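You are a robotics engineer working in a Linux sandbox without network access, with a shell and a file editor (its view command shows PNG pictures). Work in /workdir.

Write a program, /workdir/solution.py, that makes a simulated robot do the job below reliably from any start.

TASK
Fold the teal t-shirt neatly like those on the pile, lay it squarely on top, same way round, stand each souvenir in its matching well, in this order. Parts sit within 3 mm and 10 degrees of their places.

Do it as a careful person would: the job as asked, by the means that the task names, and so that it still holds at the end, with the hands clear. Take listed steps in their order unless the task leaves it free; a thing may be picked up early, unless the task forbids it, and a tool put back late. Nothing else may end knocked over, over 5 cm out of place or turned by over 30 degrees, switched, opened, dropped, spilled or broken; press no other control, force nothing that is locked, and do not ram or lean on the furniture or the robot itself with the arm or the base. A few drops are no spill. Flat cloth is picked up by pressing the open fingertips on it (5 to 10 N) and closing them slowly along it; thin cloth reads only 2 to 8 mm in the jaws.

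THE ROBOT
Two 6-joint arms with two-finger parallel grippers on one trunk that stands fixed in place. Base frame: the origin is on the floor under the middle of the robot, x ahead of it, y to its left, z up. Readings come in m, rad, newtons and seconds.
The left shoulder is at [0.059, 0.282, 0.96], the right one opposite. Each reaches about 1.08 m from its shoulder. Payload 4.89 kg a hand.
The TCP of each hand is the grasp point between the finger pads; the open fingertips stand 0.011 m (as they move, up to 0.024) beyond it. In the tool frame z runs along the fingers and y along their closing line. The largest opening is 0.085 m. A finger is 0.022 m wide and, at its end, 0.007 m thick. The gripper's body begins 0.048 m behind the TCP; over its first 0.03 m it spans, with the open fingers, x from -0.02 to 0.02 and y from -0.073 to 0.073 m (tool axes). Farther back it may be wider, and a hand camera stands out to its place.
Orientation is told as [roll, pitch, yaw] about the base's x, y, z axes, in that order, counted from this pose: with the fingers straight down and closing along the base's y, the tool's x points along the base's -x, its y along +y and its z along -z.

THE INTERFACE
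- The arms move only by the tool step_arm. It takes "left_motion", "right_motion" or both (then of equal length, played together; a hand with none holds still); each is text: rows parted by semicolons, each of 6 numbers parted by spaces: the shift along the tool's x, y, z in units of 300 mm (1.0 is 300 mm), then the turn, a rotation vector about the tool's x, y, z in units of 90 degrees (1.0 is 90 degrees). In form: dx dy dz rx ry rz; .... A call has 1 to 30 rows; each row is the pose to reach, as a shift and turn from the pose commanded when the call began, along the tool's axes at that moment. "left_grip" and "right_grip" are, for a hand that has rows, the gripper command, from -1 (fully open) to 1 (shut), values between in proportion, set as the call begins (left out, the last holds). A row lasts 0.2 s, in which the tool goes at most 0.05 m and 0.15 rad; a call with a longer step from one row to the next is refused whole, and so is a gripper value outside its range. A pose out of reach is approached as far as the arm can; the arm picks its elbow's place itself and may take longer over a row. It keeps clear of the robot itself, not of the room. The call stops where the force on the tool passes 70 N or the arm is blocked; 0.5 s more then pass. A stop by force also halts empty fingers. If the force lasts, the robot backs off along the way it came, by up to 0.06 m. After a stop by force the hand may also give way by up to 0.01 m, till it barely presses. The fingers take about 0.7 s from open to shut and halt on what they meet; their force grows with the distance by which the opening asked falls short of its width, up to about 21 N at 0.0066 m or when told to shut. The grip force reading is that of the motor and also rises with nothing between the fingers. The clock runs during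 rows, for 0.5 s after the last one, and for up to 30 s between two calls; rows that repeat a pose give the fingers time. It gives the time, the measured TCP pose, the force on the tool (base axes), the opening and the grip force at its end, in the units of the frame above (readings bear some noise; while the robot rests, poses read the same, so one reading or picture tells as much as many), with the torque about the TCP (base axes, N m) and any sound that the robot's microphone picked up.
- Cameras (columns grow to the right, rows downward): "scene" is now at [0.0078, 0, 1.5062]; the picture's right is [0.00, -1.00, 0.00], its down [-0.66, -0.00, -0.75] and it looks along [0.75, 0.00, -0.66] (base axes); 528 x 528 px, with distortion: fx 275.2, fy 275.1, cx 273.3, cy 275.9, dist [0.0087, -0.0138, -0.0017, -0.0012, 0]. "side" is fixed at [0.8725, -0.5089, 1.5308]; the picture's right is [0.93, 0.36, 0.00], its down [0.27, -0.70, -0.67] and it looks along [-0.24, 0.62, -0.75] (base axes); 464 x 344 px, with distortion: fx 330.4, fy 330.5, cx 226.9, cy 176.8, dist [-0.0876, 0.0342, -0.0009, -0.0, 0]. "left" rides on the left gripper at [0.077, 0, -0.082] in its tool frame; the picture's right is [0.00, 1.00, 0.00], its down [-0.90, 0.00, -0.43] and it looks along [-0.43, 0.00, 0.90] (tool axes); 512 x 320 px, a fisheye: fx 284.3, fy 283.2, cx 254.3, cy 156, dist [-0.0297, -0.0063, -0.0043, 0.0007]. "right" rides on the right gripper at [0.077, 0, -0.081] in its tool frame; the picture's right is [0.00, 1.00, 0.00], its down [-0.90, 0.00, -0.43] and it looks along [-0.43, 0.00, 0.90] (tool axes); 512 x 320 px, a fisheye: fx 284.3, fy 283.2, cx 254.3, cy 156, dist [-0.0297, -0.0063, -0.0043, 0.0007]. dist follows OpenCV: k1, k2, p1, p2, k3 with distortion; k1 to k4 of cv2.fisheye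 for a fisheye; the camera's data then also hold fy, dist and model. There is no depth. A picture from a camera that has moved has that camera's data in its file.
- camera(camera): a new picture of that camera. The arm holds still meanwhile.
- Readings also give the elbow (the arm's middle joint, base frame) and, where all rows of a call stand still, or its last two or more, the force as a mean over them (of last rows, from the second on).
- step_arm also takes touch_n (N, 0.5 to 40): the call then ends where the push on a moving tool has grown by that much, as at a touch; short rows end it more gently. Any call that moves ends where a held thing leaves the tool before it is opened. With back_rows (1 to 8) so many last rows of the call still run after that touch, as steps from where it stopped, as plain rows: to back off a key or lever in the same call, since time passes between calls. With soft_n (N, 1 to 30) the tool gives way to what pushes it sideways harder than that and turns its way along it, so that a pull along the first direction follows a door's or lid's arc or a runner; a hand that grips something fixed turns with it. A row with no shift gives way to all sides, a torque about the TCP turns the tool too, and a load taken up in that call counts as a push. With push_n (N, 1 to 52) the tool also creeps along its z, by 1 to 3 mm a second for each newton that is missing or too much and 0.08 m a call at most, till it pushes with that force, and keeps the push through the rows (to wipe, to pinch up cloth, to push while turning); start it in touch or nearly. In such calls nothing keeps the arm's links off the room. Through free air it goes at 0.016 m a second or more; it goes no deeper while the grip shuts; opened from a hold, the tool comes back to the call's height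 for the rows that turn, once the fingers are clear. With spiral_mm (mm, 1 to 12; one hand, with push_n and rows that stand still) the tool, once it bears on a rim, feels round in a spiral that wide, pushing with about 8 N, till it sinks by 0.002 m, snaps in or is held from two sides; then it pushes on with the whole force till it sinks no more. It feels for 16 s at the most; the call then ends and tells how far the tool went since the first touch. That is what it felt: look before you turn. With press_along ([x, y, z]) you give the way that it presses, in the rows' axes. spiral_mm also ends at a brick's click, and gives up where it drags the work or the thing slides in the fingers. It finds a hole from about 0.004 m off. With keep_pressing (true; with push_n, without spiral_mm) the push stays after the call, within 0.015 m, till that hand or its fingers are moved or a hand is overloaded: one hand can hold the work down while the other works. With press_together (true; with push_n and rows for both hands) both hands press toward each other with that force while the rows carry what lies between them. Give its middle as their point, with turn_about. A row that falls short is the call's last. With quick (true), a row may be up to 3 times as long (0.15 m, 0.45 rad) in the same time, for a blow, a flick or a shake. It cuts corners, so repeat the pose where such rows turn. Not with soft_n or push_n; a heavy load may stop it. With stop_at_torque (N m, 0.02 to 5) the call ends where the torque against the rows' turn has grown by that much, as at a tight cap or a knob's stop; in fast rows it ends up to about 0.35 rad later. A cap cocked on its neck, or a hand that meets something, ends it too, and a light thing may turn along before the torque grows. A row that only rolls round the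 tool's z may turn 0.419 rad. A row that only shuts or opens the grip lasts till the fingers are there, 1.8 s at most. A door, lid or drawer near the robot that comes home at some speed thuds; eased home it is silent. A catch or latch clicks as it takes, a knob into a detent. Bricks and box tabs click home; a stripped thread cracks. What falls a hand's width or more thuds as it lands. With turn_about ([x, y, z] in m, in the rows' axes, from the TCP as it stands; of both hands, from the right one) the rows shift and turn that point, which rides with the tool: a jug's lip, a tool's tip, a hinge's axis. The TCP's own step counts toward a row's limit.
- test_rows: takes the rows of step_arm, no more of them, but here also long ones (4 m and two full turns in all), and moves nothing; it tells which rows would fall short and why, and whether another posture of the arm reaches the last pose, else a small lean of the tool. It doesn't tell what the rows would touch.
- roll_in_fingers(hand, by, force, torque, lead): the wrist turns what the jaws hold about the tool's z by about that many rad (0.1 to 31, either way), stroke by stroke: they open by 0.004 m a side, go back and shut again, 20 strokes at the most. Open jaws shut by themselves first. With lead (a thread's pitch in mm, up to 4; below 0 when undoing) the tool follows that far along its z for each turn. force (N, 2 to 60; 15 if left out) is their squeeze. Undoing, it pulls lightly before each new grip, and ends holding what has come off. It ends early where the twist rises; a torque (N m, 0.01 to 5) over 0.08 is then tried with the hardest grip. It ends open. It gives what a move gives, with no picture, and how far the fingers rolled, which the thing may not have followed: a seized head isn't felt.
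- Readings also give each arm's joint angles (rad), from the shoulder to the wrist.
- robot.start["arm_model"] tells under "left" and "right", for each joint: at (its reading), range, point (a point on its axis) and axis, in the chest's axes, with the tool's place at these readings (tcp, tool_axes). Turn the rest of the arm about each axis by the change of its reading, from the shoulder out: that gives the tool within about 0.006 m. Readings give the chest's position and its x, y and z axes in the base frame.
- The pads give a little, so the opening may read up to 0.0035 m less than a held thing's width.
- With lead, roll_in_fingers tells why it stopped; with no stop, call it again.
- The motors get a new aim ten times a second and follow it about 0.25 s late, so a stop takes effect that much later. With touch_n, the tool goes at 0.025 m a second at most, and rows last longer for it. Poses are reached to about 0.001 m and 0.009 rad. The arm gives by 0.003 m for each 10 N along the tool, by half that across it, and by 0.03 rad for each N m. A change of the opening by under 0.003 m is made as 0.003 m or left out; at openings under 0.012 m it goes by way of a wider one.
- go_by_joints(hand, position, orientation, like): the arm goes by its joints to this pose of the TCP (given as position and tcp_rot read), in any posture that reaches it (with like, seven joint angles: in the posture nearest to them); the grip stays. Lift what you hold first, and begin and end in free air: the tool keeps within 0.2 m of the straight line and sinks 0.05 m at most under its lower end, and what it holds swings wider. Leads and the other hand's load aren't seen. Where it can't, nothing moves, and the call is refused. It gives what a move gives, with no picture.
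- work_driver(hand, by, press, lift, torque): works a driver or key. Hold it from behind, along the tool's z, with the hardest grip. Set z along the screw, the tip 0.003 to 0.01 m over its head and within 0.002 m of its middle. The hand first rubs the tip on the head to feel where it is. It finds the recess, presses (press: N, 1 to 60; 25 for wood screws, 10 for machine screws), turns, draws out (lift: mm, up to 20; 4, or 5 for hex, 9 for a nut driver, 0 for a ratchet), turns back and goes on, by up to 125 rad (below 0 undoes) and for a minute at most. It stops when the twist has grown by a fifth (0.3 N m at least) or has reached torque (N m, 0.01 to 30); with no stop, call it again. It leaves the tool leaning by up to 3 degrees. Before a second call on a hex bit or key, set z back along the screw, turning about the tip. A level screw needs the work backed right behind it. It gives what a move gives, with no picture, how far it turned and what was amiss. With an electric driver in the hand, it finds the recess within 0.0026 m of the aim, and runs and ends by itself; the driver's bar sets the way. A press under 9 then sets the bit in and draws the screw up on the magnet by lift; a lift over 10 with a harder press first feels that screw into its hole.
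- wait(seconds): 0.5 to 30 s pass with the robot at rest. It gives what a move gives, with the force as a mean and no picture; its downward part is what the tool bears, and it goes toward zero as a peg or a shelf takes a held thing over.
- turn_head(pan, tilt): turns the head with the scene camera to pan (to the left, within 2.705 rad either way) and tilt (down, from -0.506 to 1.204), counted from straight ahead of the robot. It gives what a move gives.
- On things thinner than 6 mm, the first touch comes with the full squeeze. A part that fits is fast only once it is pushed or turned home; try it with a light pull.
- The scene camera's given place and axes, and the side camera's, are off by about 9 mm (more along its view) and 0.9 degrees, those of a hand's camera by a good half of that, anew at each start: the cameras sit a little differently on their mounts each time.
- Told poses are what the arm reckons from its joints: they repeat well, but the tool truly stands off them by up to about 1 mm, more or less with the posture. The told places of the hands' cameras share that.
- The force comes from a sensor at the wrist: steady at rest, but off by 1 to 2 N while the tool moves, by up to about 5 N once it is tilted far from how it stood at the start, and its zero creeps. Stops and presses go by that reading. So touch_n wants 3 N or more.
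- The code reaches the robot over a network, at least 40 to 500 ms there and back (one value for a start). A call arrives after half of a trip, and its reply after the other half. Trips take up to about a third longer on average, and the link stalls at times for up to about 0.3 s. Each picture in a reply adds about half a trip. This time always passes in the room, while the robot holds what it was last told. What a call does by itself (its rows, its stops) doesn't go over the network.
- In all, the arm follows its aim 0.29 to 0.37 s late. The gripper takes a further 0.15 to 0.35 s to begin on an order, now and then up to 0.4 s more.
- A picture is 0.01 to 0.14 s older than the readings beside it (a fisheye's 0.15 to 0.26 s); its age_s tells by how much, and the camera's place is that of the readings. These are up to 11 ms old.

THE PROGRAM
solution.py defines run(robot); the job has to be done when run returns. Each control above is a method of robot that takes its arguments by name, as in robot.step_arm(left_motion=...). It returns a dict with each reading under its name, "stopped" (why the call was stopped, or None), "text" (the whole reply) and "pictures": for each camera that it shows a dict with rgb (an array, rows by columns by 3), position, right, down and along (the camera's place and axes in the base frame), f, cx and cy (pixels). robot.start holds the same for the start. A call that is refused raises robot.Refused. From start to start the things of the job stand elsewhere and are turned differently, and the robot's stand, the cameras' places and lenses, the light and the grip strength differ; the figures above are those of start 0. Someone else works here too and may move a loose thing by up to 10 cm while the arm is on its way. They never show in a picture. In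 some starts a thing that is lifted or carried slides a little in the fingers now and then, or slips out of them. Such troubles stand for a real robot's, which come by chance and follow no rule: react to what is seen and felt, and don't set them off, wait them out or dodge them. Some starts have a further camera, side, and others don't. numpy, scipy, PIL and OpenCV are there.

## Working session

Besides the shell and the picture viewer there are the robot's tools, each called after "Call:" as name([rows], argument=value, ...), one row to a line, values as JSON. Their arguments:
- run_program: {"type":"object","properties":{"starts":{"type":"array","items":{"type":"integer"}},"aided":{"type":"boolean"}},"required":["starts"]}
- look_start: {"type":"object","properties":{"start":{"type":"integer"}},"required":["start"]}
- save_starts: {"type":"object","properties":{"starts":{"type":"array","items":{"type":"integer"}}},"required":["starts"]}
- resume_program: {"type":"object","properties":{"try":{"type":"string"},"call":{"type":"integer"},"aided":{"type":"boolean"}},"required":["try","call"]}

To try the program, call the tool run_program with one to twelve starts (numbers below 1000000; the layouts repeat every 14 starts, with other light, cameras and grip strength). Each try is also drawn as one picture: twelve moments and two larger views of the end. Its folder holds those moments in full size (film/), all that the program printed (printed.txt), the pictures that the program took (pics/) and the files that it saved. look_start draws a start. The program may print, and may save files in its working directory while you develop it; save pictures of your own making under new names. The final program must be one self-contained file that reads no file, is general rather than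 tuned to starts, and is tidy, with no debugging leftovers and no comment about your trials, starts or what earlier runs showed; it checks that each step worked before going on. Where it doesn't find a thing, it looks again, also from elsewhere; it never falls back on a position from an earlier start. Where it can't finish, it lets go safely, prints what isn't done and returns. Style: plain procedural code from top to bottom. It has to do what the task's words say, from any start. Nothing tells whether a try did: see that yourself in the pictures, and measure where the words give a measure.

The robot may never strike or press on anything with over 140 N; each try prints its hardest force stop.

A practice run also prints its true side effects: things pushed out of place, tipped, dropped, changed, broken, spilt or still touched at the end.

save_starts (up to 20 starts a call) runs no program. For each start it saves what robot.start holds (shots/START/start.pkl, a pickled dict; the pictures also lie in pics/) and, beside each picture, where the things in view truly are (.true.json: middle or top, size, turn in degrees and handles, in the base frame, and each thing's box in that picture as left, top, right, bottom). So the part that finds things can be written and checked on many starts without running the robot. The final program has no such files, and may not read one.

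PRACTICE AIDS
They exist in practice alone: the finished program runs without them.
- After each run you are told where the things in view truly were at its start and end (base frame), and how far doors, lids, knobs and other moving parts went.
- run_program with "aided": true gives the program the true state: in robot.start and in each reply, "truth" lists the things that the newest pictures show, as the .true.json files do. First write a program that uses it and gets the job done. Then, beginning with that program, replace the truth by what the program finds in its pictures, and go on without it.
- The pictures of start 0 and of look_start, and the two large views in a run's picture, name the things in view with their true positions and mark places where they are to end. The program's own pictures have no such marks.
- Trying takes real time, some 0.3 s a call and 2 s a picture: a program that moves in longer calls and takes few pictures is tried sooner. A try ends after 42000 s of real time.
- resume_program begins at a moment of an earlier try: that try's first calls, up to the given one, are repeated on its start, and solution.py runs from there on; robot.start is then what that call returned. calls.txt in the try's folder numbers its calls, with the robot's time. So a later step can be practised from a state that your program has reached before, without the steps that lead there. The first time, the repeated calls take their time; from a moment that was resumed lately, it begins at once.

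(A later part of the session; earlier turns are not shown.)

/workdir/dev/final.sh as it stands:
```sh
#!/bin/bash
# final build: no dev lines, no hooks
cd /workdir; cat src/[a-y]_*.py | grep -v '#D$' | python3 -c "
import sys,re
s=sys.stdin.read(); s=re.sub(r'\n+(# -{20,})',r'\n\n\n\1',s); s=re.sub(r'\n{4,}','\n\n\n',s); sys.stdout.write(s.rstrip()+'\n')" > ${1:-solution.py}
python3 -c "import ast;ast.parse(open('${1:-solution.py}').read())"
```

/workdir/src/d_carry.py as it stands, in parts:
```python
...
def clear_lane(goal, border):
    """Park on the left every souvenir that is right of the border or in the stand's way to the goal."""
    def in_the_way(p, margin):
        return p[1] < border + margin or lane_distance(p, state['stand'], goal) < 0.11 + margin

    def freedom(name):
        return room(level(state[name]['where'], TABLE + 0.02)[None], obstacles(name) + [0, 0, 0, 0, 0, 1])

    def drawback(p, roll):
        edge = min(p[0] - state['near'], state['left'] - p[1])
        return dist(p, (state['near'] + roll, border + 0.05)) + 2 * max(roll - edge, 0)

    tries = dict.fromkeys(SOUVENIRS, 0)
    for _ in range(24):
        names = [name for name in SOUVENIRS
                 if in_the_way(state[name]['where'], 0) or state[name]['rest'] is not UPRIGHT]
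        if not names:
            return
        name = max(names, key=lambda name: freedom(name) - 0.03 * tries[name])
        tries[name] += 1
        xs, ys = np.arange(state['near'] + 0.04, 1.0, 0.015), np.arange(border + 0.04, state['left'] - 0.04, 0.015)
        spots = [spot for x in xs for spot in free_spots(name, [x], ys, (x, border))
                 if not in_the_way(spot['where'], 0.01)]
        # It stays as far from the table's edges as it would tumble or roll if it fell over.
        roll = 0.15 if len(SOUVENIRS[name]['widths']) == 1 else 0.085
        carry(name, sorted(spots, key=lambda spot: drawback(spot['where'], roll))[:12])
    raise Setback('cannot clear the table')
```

View /workdir/v/a.png

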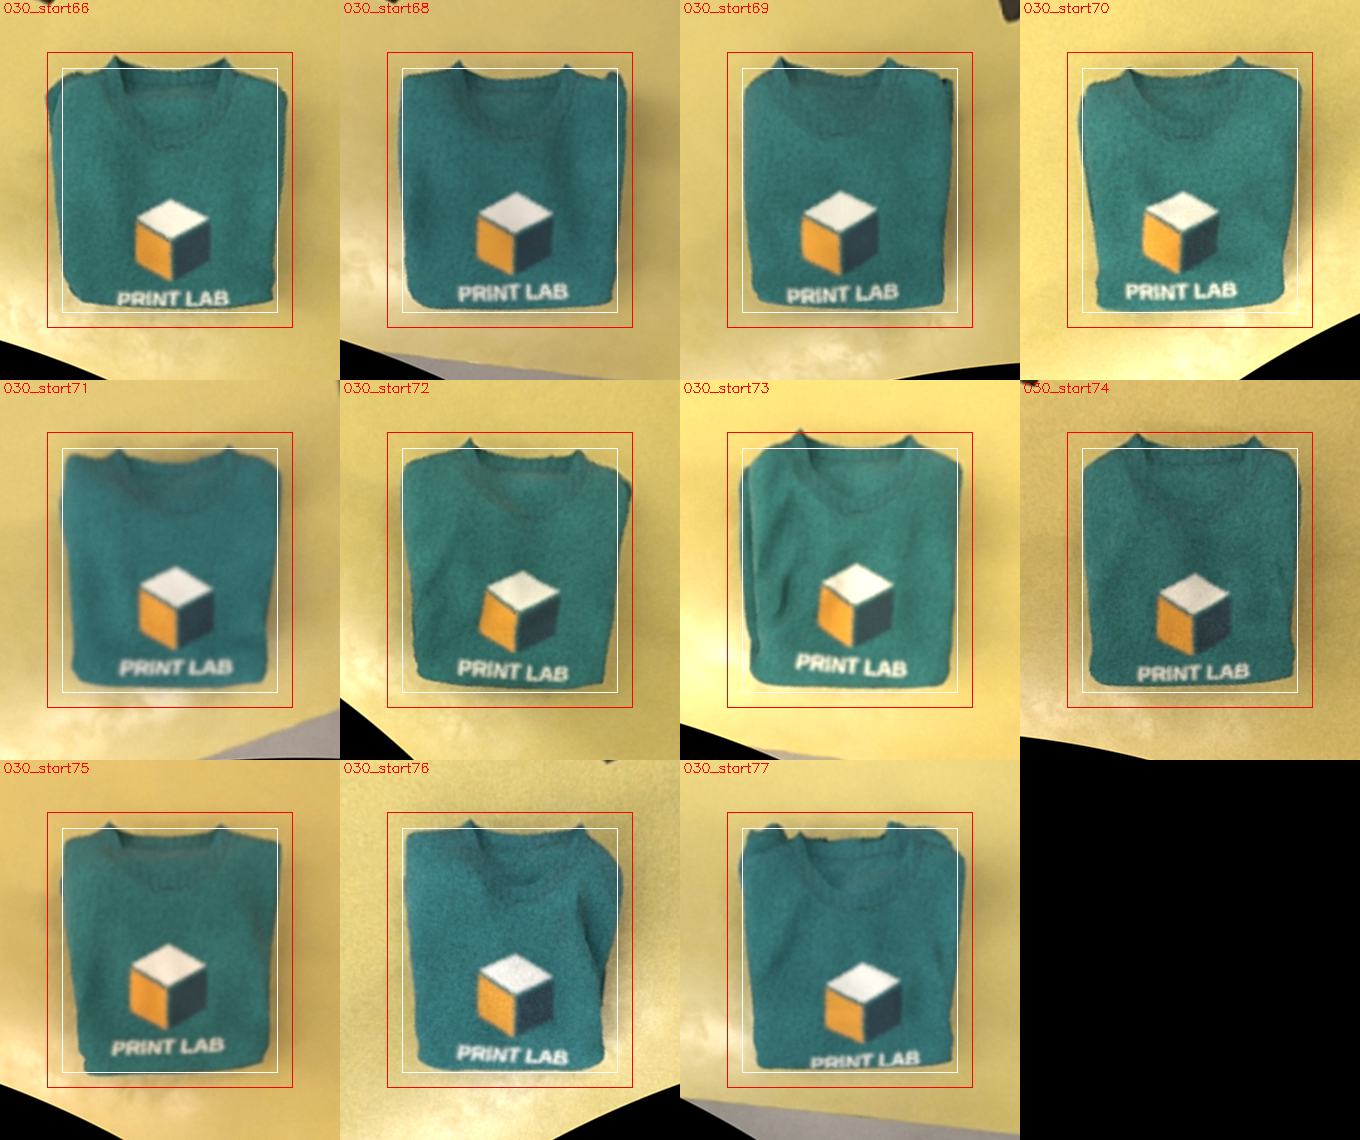

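View /workdir/runs/030_start74/film.png

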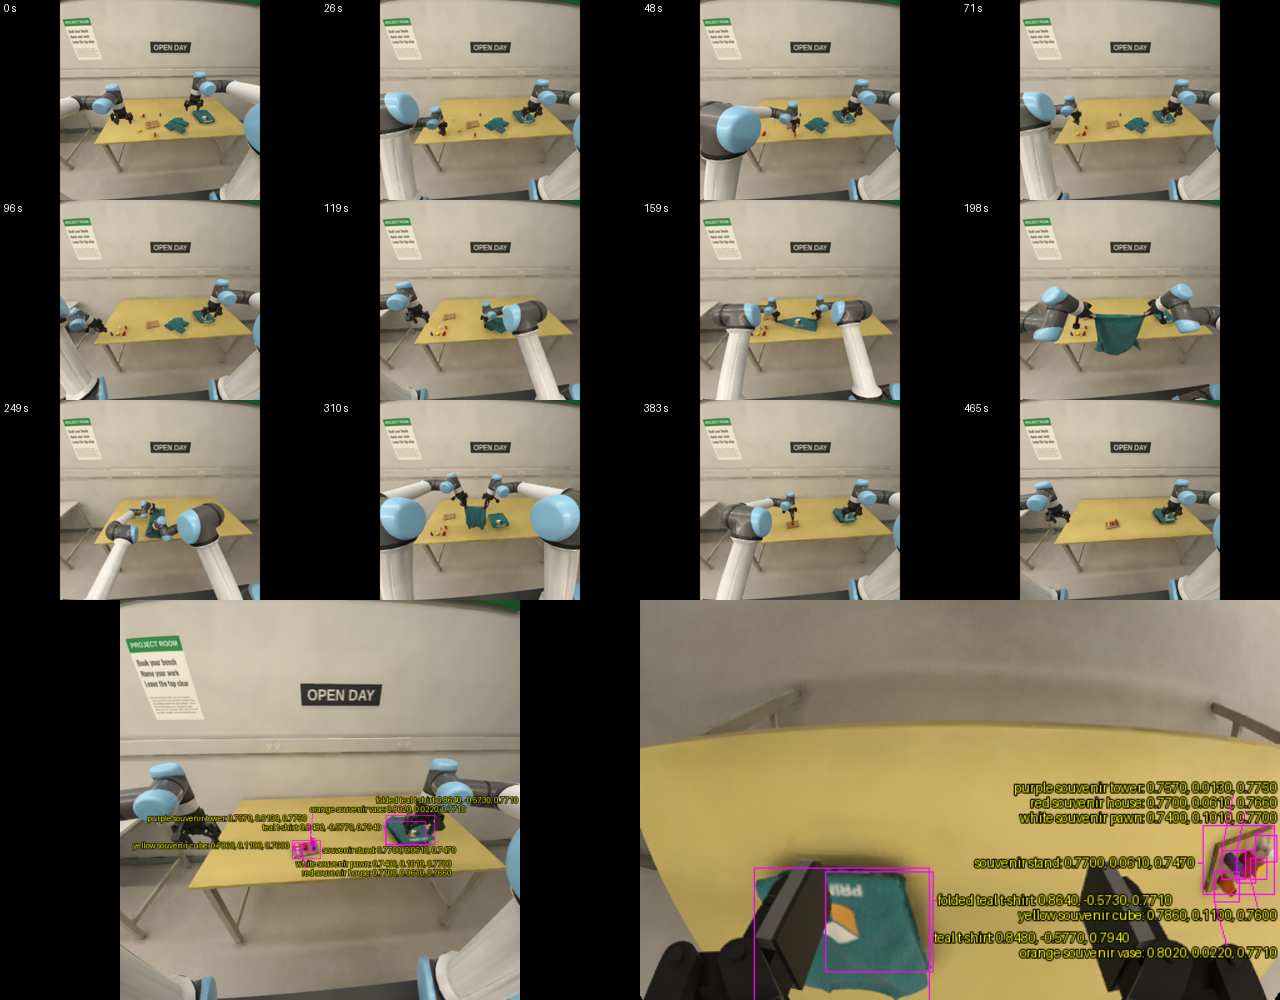

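```bash
cd /workdir && sed -i 's/    for _ in range(24):\n        names/XX/' src/d_carry.py && python3 - <<'E'
p='src/d_carry.py'; s=open(p).read()
assert s.count("    for _ in range(24):\n        names")==1
s=s.replace("    for _ in range(24):\n        names","    for _ in range(40):\n        names")
open(p,'w').write(s)
E
bash dev/final.sh && awk 'length>120' solution.py; wc -l solution.py; python3 -m pyflakes solution.py 2>/dev/null; grep -nE 'log\(|DEV|#D|tag\(|compare\(|truth|open\(' solution.py; cp solution.py old/final032.py; rm -rf old/src032; cp -r src old/src032; diff old/final030.py solution.py | head -120
```

```text
1823 solution.py
258:    logs = np.log(cv2.GaussianBlur(picture['rgb'].astype(np.float32), (0, 0), 0.8) + 6)
603:        middle, *lip = sample(np.log(picture['rgb'][..., 0] + 6.0), project(picture, rings)).reshape(3, -1).mean(axis=1)
846a847,863
> def confirmed(name, before, found):
>     """The better of two sightings of a souvenir, its yaw counted as in the first; or None if they disagree."""
>     if found is None:
>         return None
>     worse = found['misfit'] > 0.0012 > before['misfit'] or before['rest'] is not UPRIGHT
>     if worse and dist(middle_of(name, found), middle_of(name, before)) < 0.012:
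>         return before
>     if len(SOUVENIRS[name]['widths']) == 1 and abs(found['rest'][2, 2]) > 0.9:
>         found['where'][2] = before['where'][2]
>     elif found['rest'] is UPRIGHT:
>         period = np.pi if name == 'house' else np.pi / 2
>         found['where'][2] = before['where'][2] + wrap(found['where'][2] - before['where'][2], period)
>     first, second = frame_of(name, before), frame_of(name, found)
>     agree = np.linalg.norm(second[0] - first[0]) < 0.012 and angle_between(second[1], first[1]) < 0.35
>     return found if agree else None
> 
> 
855c872
<     found = find_souvenir(photo(hand), name)
---
>     found = confirmed(name, before, find_souvenir(photo(hand), name))
857,860c874,877
<         # It has been moved, or a neighbour spoils this view: then a look from elsewhere has to do.
<         relocate(name, hand)
<         found = state[name]
<         if dist(found['where'], before['where']) > 0.006:
---
>         # It has been moved, or this view is a poor one: a look from above decides.
>         look_from_above(name)
>         found = confirmed(name, before, state[name])
>         if found is None or dist(state[name]['where'], before['where']) > 0.006:
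863,870d879
<     worse = found['misfit'] > 0.0012 > before['misfit'] or before['rest'] is not UPRIGHT
<     if worse and dist(middle_of(name, found), middle_of(name, before)) < 0.012:
<         found = before
<     elif len(SOUVENIRS[name]['widths']) == 1 and abs(found['rest'][2, 2]) > 0.9:
<         found['where'][2] = before['where'][2]
<     elif found['rest'] is UPRIGHT:
<         period = np.pi if name == 'house' else np.pi / 2
<         found['where'][2] = before['where'][2] + wrap(found['where'][2] - before['where'][2], period)
872,875c881
<     planned, seen = frame_of(name, before), frame_of(name, found)
<     if np.linalg.norm(seen[0] - planned[0]) > 0.012 or angle_between(seen[1], planned[1]) > 0.35:
<         return None
<     pick = carried(plan['pick'], planned, seen)
---
>     pick = carried(plan['pick'], frame_of(name, before), frame_of(name, found))
961a968,976
> def look_from_above(name):
>     """Measure a souvenir anew from close above its last place."""
>     middle = middle_of(name, state[name])
>     hand = 'left' if middle[1] > -0.1 else 'right'
>     make_way(hand)
>     travel({hand: looking_at(hand, middle, 0.18)}, 0.86, {hand: WIDE}, settle=2)
>     relocate(name, hand)
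> 
> 
977,981c992
<         middle = middle_of(name, state[name])
<         hand = 'left' if middle[1] > -0.1 else 'right'
<         make_way(hand)
<         travel({hand: looking_at(hand, middle, 0.18)}, 0.86, {hand: WIDE}, settle=2)
<         relocate(name, hand)
---
>         look_from_above(name)
1091c1102
<     for _ in range(24):
---
>     for _ in range(40):
```

Call:
run_program(starts=[78,79,80,81,82,83,84,85,86,87,88,89])

```text
start 78: the program ran to its end; ended at 674 s after 375 calls; force stops 0; side effects: none; picture: runs/032_start78/film.png
truly, at the start (base frame, m): teal t-shirt middle [0.85, -0.216, 0.766], its own corners (two of the hem, then the upper outer ends) [[0.805, -0.255, 0.746], [0.815, -0.202, 0.742], [0.87, -0.245, 0.741], [0.803, -0.078, 0.747]], the middle of its top edge [0.876, -0.167, 0.742], 20% lying open; souvenir stand middle [0.823, 0.086, 0.747], turned -4.0 degrees; white souvenir pawn middle [0.82, 0.266, 0.762], turned 59.0 degrees; yellow souvenir cube middle [0.883, 0.304, 0.752], turned 54.0 degrees; red souvenir house middle [0.711, 0.308, 0.758], turned -83.0 degrees; purple souvenir tower middle [0.64, 0.168, 0.767], turned 102.0 degrees; orange souvenir vase middle [0.636, 0.23, 0.763], turned 82.0 degrees
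truly, at the end (base frame, m): teal t-shirt middle [0.765, -0.05, 0.762], its own corners (two of the hem, then the upper outer ends) [[0.768, 0.103, 0.741], [0.792, 0.092, 0.77], [0.799, -0.073, 0.749], [0.795, -0.177, 0.741]], the middle of its top edge [0.779, -0.197, 0.785], 23% lying open; souvenir stand middle [0.823, 0.085, 0.747], turned -5.0 degrees; white souvenir pawn middle [0.805, 0.132, 0.77], turned 38.0 degrees; yellow souvenir cube middle [0.851, 0.128, 0.76], turned 85.0 degrees; red souvenir house middle [0.822, 0.085, 0.766], turned -5.0 degrees; purple souvenir tower middle [0.704, 0.039, 0.773], turned 111.0 degrees; orange souvenir vase middle [0.843, 0.039, 0.771], turned 69.0 degrees; folded teal t-shirt middle [0.745, -0.529, 0.771], turned -77.0 degrees; folded teal t-shirt middle [0.758, -0.528, 0.75], turned -80.0 degrees
Not done: the shirt; the shirt stays tangled
Not done: the tower; cannot find the tower

start 79: the program ran to its end; ended at 464 s after 281 calls; force stops 0; side effects: none; picture: runs/032_start79/film.png
truly, at the start (base frame, m): teal t-shirt middle [0.826, -0.127, 0.766], its own corners (two of the hem, then the upper outer ends) [[0.766, -0.125, 0.746], [0.81, -0.094, 0.742], [0.821, -0.162, 0.741], [0.886, 0.006, 0.747]], the middle of its top edge [0.879, -0.109, 0.742], 20% lying open; souvenir stand middle [0.845, 0.183, 0.747], turned -108.0 degrees; white souvenir pawn middle [0.733, 0.337, 0.762], turned -16.0 degrees; yellow souvenir cube middle [0.638, 0.005, 0.752], turned -35.0 degrees; red souvenir house middle [0.721, 0.276, 0.758], turned -120.0 degrees; purple souvenir tower middle [0.63, 0.242, 0.767], turned 35.0 degrees; orange souvenir vase middle [0.826, 0.339, 0.763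], turned -170.0 degrees
truly, at the end (base frame, m): teal t-shirt middle [0.848, -0.489, 0.793], its own corners (two of the hem, then the upper outer ends) [[0.907, -0.346, 0.773], [0.998, -0.548, 0.787], [0.895, -0.465, 0.792], [0.886, -0.444, 0.79]], the middle of its top edge [0.951, -0.419, 0.788], 31% lying open; souvenir stand middle [0.842, 0.184, 0.747], turned -109.0 degrees; white souvenir pawn middle [0.891, 0.19, 0.77], turned -17.0 degrees; yellow souvenir cube middle [0.878, 0.147, 0.76], turned -19.0 degrees; red souvenir house middle [0.842, 0.184, 0.766], turned -109.0 degrees; purple souvenir tower middle [0.807, 0.219, 0.775], turned 71.0 degrees; orange souvenir vase middle [0.791, 0.177, 0.771], turned -164.0 degrees; folded teal t-shirt middle [0.861, -0.487, 0.771], turned -60.0 degrees; folded teal t-shirt middle [0.872, -0.486, 0.75], turned -62.0 degrees

start 80: the program ran to its end; ended at 509 s after 272 calls; force stops 0; side effects: none; picture: runs/032_start80/film.png
truly, at the start (base frame, m): teal t-shirt middle [0.825, -0.372, 0.766], its own corners (two of the hem, then the upper outer ends) [[0.767, -0.389, 0.746], [0.799, -0.345, 0.742], [0.83, -0.407, 0.741], [0.841, -0.227, 0.747]], the middle of its top edge [0.869, -0.339, 0.742], 20% lying open; souvenir stand middle [0.869, 0.124, 0.747], turned 100.0 degrees; white souvenir pawn middle [0.857, -0.002, 0.762], turned -74.0 degrees; yellow souvenir cube middle [0.611, -0.056, 0.752], turned 96.0 degrees; red souvenir house middle [0.747, 0.219, 0.758], turned 76.0 degrees; purple souvenir tower middle [0.666, 0.046, 0.767], turned 58.0 degrees; orange souvenir vase middle [0.637, 0.136, 0.763], turned 144.0 degrees; folded teal t-shirt middle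 [0.874, -0.619, 0.771], turned -78.0 degrees
truly, at the end (base frame, m): teal t-shirt middle [0.868, -0.624, 0.794], its own corners (two of the hem, then the upper outer ends) [[0.98, -0.548, 0.79], [1.006, -0.681, 0.792], [0.925, -0.613, 0.794], [0.921, -0.602, 0.79]], the middle of its top edge [0.979, -0.6, 0.793], 28% lying open; souvenir stand middle [0.867, 0.125, 0.747], turned 98.0 degrees; white souvenir pawn middle [0.827, 0.096, 0.77], turned -40.0 degrees; yellow souvenir cube middle [0.82, 0.142, 0.76], turned 98.0 degrees; red souvenir house middle [0.868, 0.125, 0.766], turned 98.0 degrees; purple souvenir tower middle [0.915, 0.109, 0.775], turned 99.0 degrees; orange souvenir vase middle [0.908, 0.155, 0.771], turned 147.0 degrees

start 81: the program ran to its end; ended at 362 s after 202 calls; force stops 0; side effects: none; picture: runs/032_start81/film.png
truly, at the start (base frame, m): teal t-shirt middle [0.748, -0.418, 0.766], its own corners (two of the hem, then the upper outer ends) [[0.689, -0.425, 0.746], [0.727, -0.387, 0.742], [0.749, -0.453, 0.741], [0.787, -0.277, 0.747]], the middle of its top edge [0.798, -0.392, 0.742], 21% lying open; souvenir stand middle [0.858, -0.077, 0.747], turned 115.0 degrees; white souvenir pawn middle [0.664, 0.009, 0.762], turned -45.0 degrees; yellow souvenir cube middle [1.024, 0.005, 0.752], turned -155.0 degrees; red souvenir house middle [0.732, -0.113, 0.758], turned -95.0 degrees; purple souvenir tower middle [0.612, -0.113, 0.767], turned -46.0 degrees; orange souvenir vase middle [0.806, 0.099, 0.763], turned 23.0 degrees
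truly, at the end (base frame, m): teal t-shirt middle [0.748, -0.418, 0.766], its own corners (two of the hem, then the upper outer ends) [[0.689, -0.425, 0.746], [0.727, -0.387, 0.742], [0.749, -0.453, 0.741], [0.787, -0.277, 0.747]], the middle of its top edge [0.798, -0.392, 0.742], 21% lying open; souvenir stand middle [0.851, -0.078, 0.747], turned 116.0 degrees; white souvenir pawn middle [0.82, -0.118, 0.77], turned -25.0 degrees; yellow souvenir cube middle [1.089, 0.036, 0.752], turned -155.0 degrees; red souvenir house middle [0.851, -0.079, 0.766], turned -64.0 degrees; purple souvenir tower middle [0.901, -0.077, 0.775], turned 116.0 degrees; orange souvenir vase middle [0.88, -0.038, 0.771], turned 47.0 degrees
Not done: the shirt; cannot reach the cube
Not done: the cube; cannot reach the cube

start 82: the program ran to its end; ended at 526 s after 271 calls; force stops 0; side effects: none; picture: runs/032_start82/film.png
truly, at the start (base frame, m): teal t-shirt middle [0.767, -0.253, 0.766], its own corners (two of the hem, then the upper outer ends) [[0.714, -0.283, 0.746], [0.735, -0.233, 0.742], [0.78, -0.285, 0.741], [0.748, -0.108, 0.747]], the middle of its top edge [0.802, -0.21, 0.742], 20% lying open; souvenir stand middle [0.92, 0.2, 0.747], turned -39.0 degrees; white souvenir pawn middle [0.876, 0.046, 0.762], turned -68.0 degrees; yellow souvenir cube middle [0.681, 0.136, 0.752], turned -98.0 degrees; red souvenir house middle [0.647, 0.21, 0.758], turned -144.0 degrees; purple souvenir tower middle [0.702, 0.182, 0.767], turned -83.0 degrees; orange souvenir vase middle [0.755, 0.185, 0.763], turned 159.0 degrees
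truly, at the end (base frame, m): teal t-shirt middle [0.767, -0.626, 0.794], its own corners (two of the hem, then the upper outer ends) [[0.871, -0.544, 0.794], [0.9, -0.665, 0.789], [0.8, -0.592, 0.801], [0.828, -0.617, 0.799]], the middle of its top edge [0.884, -0.623, 0.793], 29% lying open; souvenir stand middle [0.919, 0.2, 0.747], turned -39.0 degrees; white souvenir pawn middle [0.929, 0.249, 0.77], turned -82.0 degrees; yellow souvenir cube middle [0.965, 0.22, 0.76], turned -39.0 degrees; red souvenir house middle [0.92, 0.2, 0.766], turned 141.0 degrees; purple souvenir tower middle [0.874, 0.178, 0.775], turned -38.0 degrees; orange souvenir vase middle [0.909, 0.149, 0.771], turned 133.0 degrees; folded teal t-shirt middle [0.777, -0.624, 0.771], turned -79.0 degrees; folded teal t-shirt middle [0.794, -0.62, 0.75], turned -83.0 degrees

start 83: the program ran to its end; ended at 523 s after 286 calls; force stops 0; side effects: none; picture: runs/032_start83/film.png
truly, at the start (base frame, m): teal t-shirt middle [0.72, -0.195, 0.766], its own corners (two of the hem, then the upper outer ends) [[0.668, -0.224, 0.746], [0.689, -0.175, 0.742], [0.734, -0.228, 0.741], [0.703, -0.05, 0.747]], the middle of its top edge [0.756, -0.153, 0.742], 20% lying open; souvenir stand middle [0.918, 0.205, 0.747], turned 13.0 degrees; white souvenir pawn middle [0.794, 0.245, 0.762], turned 153.0 degrees; yellow souvenir cube middle [0.721, 0.106, 0.752], turned 10.0 degrees; red souvenir house middle [0.714, 0.003, 0.758], turned -34.0 degrees; purple souvenir tower middle [0.788, 0.05, 0.767], turned -107.0 degrees; orange souvenir vase middle [0.707, 0.22, 0.763], turned 45.0 degrees
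truly, at the end (base frame, m): teal t-shirt middle [0.856, -0.605, 0.792], its own corners (two of the hem, then the upper outer ends) [[0.974, -0.548, 0.742], [0.901, -0.717, 0.789], [0.897, -0.631, 0.795], [0.954, -0.622, 0.782]], the middle of its top edge [0.957, -0.671, 0.783], 30% lying open; souvenir stand middle [0.921, 0.208, 0.747], turned 13.0 degrees; white souvenir pawn middle [0.89, 0.247, 0.77], turned 164.0 degrees; yellow souvenir cube middle [0.935, 0.257, 0.76], turned 13.0 degrees; red souvenir house middle [0.92, 0.207, 0.766], turned 13.0 degrees; purple souvenir tower middle [0.909, 0.159, 0.775], turned -76.0 degrees; orange souvenir vase middle [0.954, 0.17, 0.771], turned 98.0 degrees; folded teal t-shirt middle [0.848, -0.617, 0.771], turned -117.0 degrees
Not done: the shirt; the shirt does not lie squarely on the pile

start 84: the program ran to its end; ended at 491 s after 260 calls; force stops 0; side effects: none; picture: runs/032_start84/film.png
truly, at the start (base frame, m): teal t-shirt middle [0.744, -0.255, 0.766], its own corners (two of the hem, then the upper outer ends) [[0.692, -0.284, 0.746], [0.713, -0.235, 0.742], [0.758, -0.288, 0.741], [0.727, -0.11, 0.747]], the middle of its top edge [0.78, -0.213, 0.742], 20% lying open; souvenir stand middle [0.896, 0.136, 0.747], turned -163.0 degrees; white souvenir pawn middle [0.691, 0.142, 0.762], turned -91.0 degrees; yellow souvenir cube middle [0.836, 0.264, 0.752], turned 6.0 degrees; red souvenir house middle [0.809, 0.013, 0.758], turned -1.0 degrees; purple souvenir tower middle [0.677, 0.294, 0.767], turned 101.0 degrees; orange souvenir vase middle [0.708, -0.007, 0.763], turned 61.0 degrees; folded teal t-shirt middle [0.893, -0.502, 0.771], turned -120.0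 degrees; folded teal t-shirt middle [0.898, -0.509, 0.75], turned -122.0 degrees
truly, at the end (base frame, m): teal t-shirt middle [0.878, -0.498, 0.795], its own corners (two of the hem, then the upper outer ends) [[1.02, -0.458, 0.778], [0.848, -0.62, 0.797], [0.932, -0.55, 0.786], [0.932, -0.515, 0.788]], the middle of its top edge [1.0, -0.577, 0.783], 32% lying open; souvenir stand middle [0.894, 0.136, 0.747], turned -163.0 degrees; white souvenir pawn middle [0.929, 0.099, 0.77], turned -83.0 degrees; yellow souvenir cube middle [0.884, 0.086, 0.76], turned 16.0 degrees; red souvenir house middle [0.894, 0.135, 0.766], turned 16.0 degrees; purple souvenir tower middle [0.903, 0.185, 0.775], turned 106.0 degrees; orange souvenir vase middle [0.86, 0.173, 0.771], turned 72.0 degrees; folded teal t-shirt middle [0.892, -0.512, 0.771], turned -125.0 degrees

start 85: the program ran to its end; ended at 521 s after 288 calls; force stops 0; side effects: none; picture: runs/032_start85/film.png
truly, at the start (base frame, m): teal t-shirt middle [0.861, -0.228, 0.766], its own corners (two of the hem, then the upper outer ends) [[0.818, -0.27, 0.746], [0.825, -0.217, 0.742], [0.882, -0.255, 0.741], [0.804, -0.094, 0.747]], the middle of its top edge [0.883, -0.177, 0.742], 20% lying open; souvenir stand middle [0.885, 0.235, 0.747], turned -54.0 degrees; white souvenir pawn middle [0.821, 0.095, 0.762], turned 174.0 degrees; yellow souvenir cube middle [0.729, 0.234, 0.752], turned 75.0 degrees; red souvenir house middle [1.028, -0.001, 0.758], turned 112.0 degrees; purple souvenir tower middle [0.764, -0.145, 0.767], turned 67.0 degrees; orange souvenir vase middle [0.749, -0.033, 0.763], turned 11.0 degrees
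truly, at the end (base frame, m): teal t-shirt middle [0.833, -0.615, 0.785], its own corners (two of the hem, then the upper outer ends) [[0.977, -0.545, 0.742], [0.883, -0.771, 0.756], [0.841, -0.694, 0.804], [0.927, -0.573, 0.794]], the middle of its top edge [0.956, -0.646, 0.785], 34% lying open; souvenir stand middle [0.882, 0.232, 0.747], turned -54.0 degrees; white souvenir pawn middle [0.904, 0.277, 0.77], turned -172.0 degrees; yellow souvenir cube middle [0.932, 0.24, 0.76], turned 37.0 degrees; red souvenir house middle [0.882, 0.232, 0.766], turned 127.0 degrees; purple souvenir tower middle [0.833, 0.223, 0.775], turned 36.0 degrees; orange souvenir vase middle [0.859, 0.187, 0.771], turned -4.0 degrees; folded teal t-shirt middle [0.832, -0.632, 0.771], turned -108.0 degrees
Not done: the shirt; the shirt does not lie squarely on the pile

start 86: the program ran to its end; ended at 549 s after 277 calls; force stops 0; side effects: none; picture: runs/032_start86/film.png
truly, at the start (base frame, m): teal t-shirt middle [0.873, -0.325, 0.766], its own corners (two of the hem, then the upper outer ends) [[0.825, -0.36, 0.746], [0.84, -0.308, 0.742], [0.891, -0.355, 0.741], [0.838, -0.183, 0.747]], the middle of its top edge [0.904, -0.278, 0.742], 20% lying open; souvenir stand middle [0.934, 0.164, 0.747], turned -143.0 degrees; white souvenir pawn middle [0.77, -0.024, 0.762], turned -117.0 degrees; yellow souvenir cube middle [0.857, -0.127, 0.752], turned 142.0 degrees; red souvenir house middle [0.676, 0.246, 0.758], turned -102.0 degrees; purple souvenir tower middle [0.791, 0.022, 0.767], turned -4.0 degrees; orange souvenir vase middle [0.773, 0.111, 0.763], turned -160.0 degrees
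truly, at the end (base frame, m): teal t-shirt middle [0.839, -0.621, 0.795], its own corners (two of the hem, then the upper outer ends) [[0.917, -0.523, 0.783], [0.978, -0.626, 0.794], [0.865, -0.59, 0.794], [0.89, -0.583, 0.796]], the middle of its top edge [0.952, -0.58, 0.798], 27% lying open; souvenir stand middle [0.933, 0.161, 0.747], turned -142.0 degrees; white souvenir pawn middle [0.978, 0.139, 0.77], turned -72.0 degrees; yellow souvenir cube middle [0.942, 0.111, 0.76], turned 127.0 degrees; red souvenir house middle [0.933, 0.161, 0.766], turned -142.0 degrees; purple souvenir tower middle [0.922, 0.21, 0.775], turned 38.0 degrees; orange souvenir vase middle [0.887, 0.182, 0.771], turned -163.0 degrees; folded teal t-shirt middle [0.851, -0.618, 0.771], turned -66.0 degrees

start 87: the program ran to its end; ended at 566 s after 320 calls; force stops 0; side effects: none; picture: runs/032_start87/film.png
truly, at the start (base frame, m): teal t-shirt middle [0.753, -0.377, 0.766], its own corners (two of the hem, then the upper outer ends) [[0.693, -0.38, 0.746], [0.734, -0.345, 0.742], [0.75, -0.412, 0.741], [0.801, -0.239, 0.747]], the middle of its top edge [0.804, -0.355, 0.742], 20% lying open; souvenir stand middle [0.933, 0.16, 0.747], turned -130.0 degrees; white souvenir pawn middle [0.686, 0.164, 0.762], turned -30.0 degrees; yellow souvenir cube middle [0.819, -0.02, 0.752], turned 137.0 degrees; red souvenir house middle [0.707, 0.067, 0.758], turned -5.0 degrees; purple souvenir tower middle [0.745, 0.243, 0.767], turned 96.0 degrees; orange souvenir vase middle [0.723, -0.155, 0.763], turned -95.0 degrees; folded teal t-shirt middle [0.781, -0.614, 0.771], turned -82.0 degrees; folded teal t-shirt middle [0.795, -0.614, 0.75], turned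 -84.0 degrees
truly, at the end (base frame, m): teal t-shirt middle [0.772, -0.623, 0.795], its own corners (two of the hem, then the upper outer ends) [[0.885, -0.551, 0.789], [0.883, -0.682, 0.795], [0.838, -0.621, 0.794], [0.818, -0.593, 0.792]], the middle of its top edge [0.888, -0.608, 0.795], 29% lying open; souvenir stand middle [0.93, 0.163, 0.747], turned -129.0 degrees; white souvenir pawn middle [0.977, 0.151, 0.77], turned 18.0 degrees; yellow souvenir cube middle [0.948, 0.116, 0.76], turned 142.0 degrees; red souvenir house middle [0.93, 0.163, 0.766], turned -128.0 degrees; purple souvenir tower middle [0.909, 0.208, 0.775], turned 51.0 degrees; orange souvenir vase middle [0.88, 0.172, 0.771], turned 44.0 degrees; folded teal t-shirt middle [0.775, -0.618, 0.771], turned -83.0 degrees; folded teal t-shirt middle [0.789, -0.617, 0.75], turned -86.0 degrees

start 88: the program ran to its end; ended at 510 s after 274 calls; force stops 0; side effects: none; picture: runs/032_start88/film.png
truly, at the start (base frame, m): teal t-shirt middle [0.742, -0.218, 0.766], its own corners (two of the hem, then the upper outer ends) [[0.685, -0.236, 0.746], [0.716, -0.192, 0.742], [0.748, -0.253, 0.741], [0.755, -0.073, 0.747]], the middle of its top edge [0.786, -0.184, 0.742], 20% lying open; souvenir stand middle [0.774, 0.062, 0.747], turned 11.0 degrees; white souvenir pawn middle [0.856, 0.294, 0.762], turned 96.0 degrees; yellow souvenir cube middle [0.687, 0.196, 0.752], turned -104.0 degrees; red souvenir house middle [0.925, 0.181, 0.758], turned -4.0 degrees; purple souvenir tower middle [0.923, -0.034, 0.767], turned -161.0 degrees; orange souvenir vase middle [0.614, 0.033, 0.763], turned 38.0 degrees
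truly, at the end (base frame, m): teal t-shirt middle [0.851, -0.573, 0.794], its own corners (two of the hem, then the upper outer ends) [[0.966, -0.477, 0.793], [0.977, -0.621, 0.787], [0.905, -0.562, 0.795], [0.909, -0.551, 0.795]], the middle of its top edge [0.972, -0.567, 0.789], 29% lying open; souvenir stand middle [0.773, 0.06, 0.747], turned 10.0 degrees; white souvenir pawn middle [0.743, 0.101, 0.77], turned 110.0 degrees; yellow souvenir cube middle [0.788, 0.108, 0.76], turned -80.0 degrees; red souvenir house middle [0.773, 0.06, 0.766], turned 9.0 degrees; purple souvenir tower middle [0.759, 0.013, 0.775], turned -168.0 degrees; orange souvenir vase middle [0.804, 0.02, 0.771], turned 43.0 degrees; folded teal t-shirt middle [0.862, -0.574, 0.771], turned -85.0 degrees
Not done: the shirt; the shirt does not lie squarely on the pile

start 89: the program ran to its end; ended at 533 s after 308 calls; force stops 0; side effects: none; picture: runs/032_start89/film.png
truly, at the start (base frame, m): teal t-shirt middle [0.836, -0.254, 0.766], its own corners (two of the hem, then the upper outer ends) [[0.779, -0.273, 0.746], [0.809, -0.228, 0.742], [0.843, -0.288, 0.741], [0.846, -0.109, 0.747]], the middle of its top edge [0.879, -0.219, 0.742], 21% lying open; souvenir stand middle [0.927, 0.188, 0.747], turned -145.0 degrees; white souvenir pawn middle [0.689, 0.013, 0.762], turned -130.0 degrees; yellow souvenir cube middle [0.709, 0.223, 0.752], turned 115.0 degrees; red souvenir house middle [0.786, 0.151, 0.758], turned -64.0 degrees; purple souvenir tower middle [0.72, 0.13, 0.767], turned -17.0 degrees; orange souvenir vase middle [0.65, 0.092, 0.763], turned 89.0 degrees
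truly, at the end (base frame, m): teal t-shirt middle [0.856, -0.643, 0.796], its own corners (two of the hem, then the upper outer ends) [[0.955, -0.562, 0.788], [0.956, -0.669, 0.791], [0.927, -0.638, 0.798], [0.905, -0.626, 0.799]], the middle of its top edge [0.967, -0.611, 0.784], 27% lying open; souvenir stand middle [0.926, 0.185, 0.747], turned -145.0 degrees; white souvenir pawn middle [0.97, 0.16, 0.77], turned -80.0 degrees; yellow souvenir cube middle [0.932, 0.134, 0.76], turned 125.0 degrees; red souvenir house middle [0.926, 0.185, 0.766], turned -145.0 degrees; purple souvenir tower middle [0.918, 0.234, 0.775], turned 34.0 degrees; orange souvenir vase middle [0.88, 0.208, 0.771], turned -25.0 degrees
```

```bash
cd /workdir; ls; wc -l src/*.py solution.py
```

```text
dev
old
pics
runs
shots
solution.py
src
start0
v
   244 src/a_base.py
   172 src/b_vision.py
   244 src/c_things.py
   472 src/d_carry.py
   115 src/e_pile.py
   287 src/f_cloth.py
   235 src/g_fold.py
   109 src/h_job.py
    50 src/z_dev.py
  1823 solution.py
  3751 total
```

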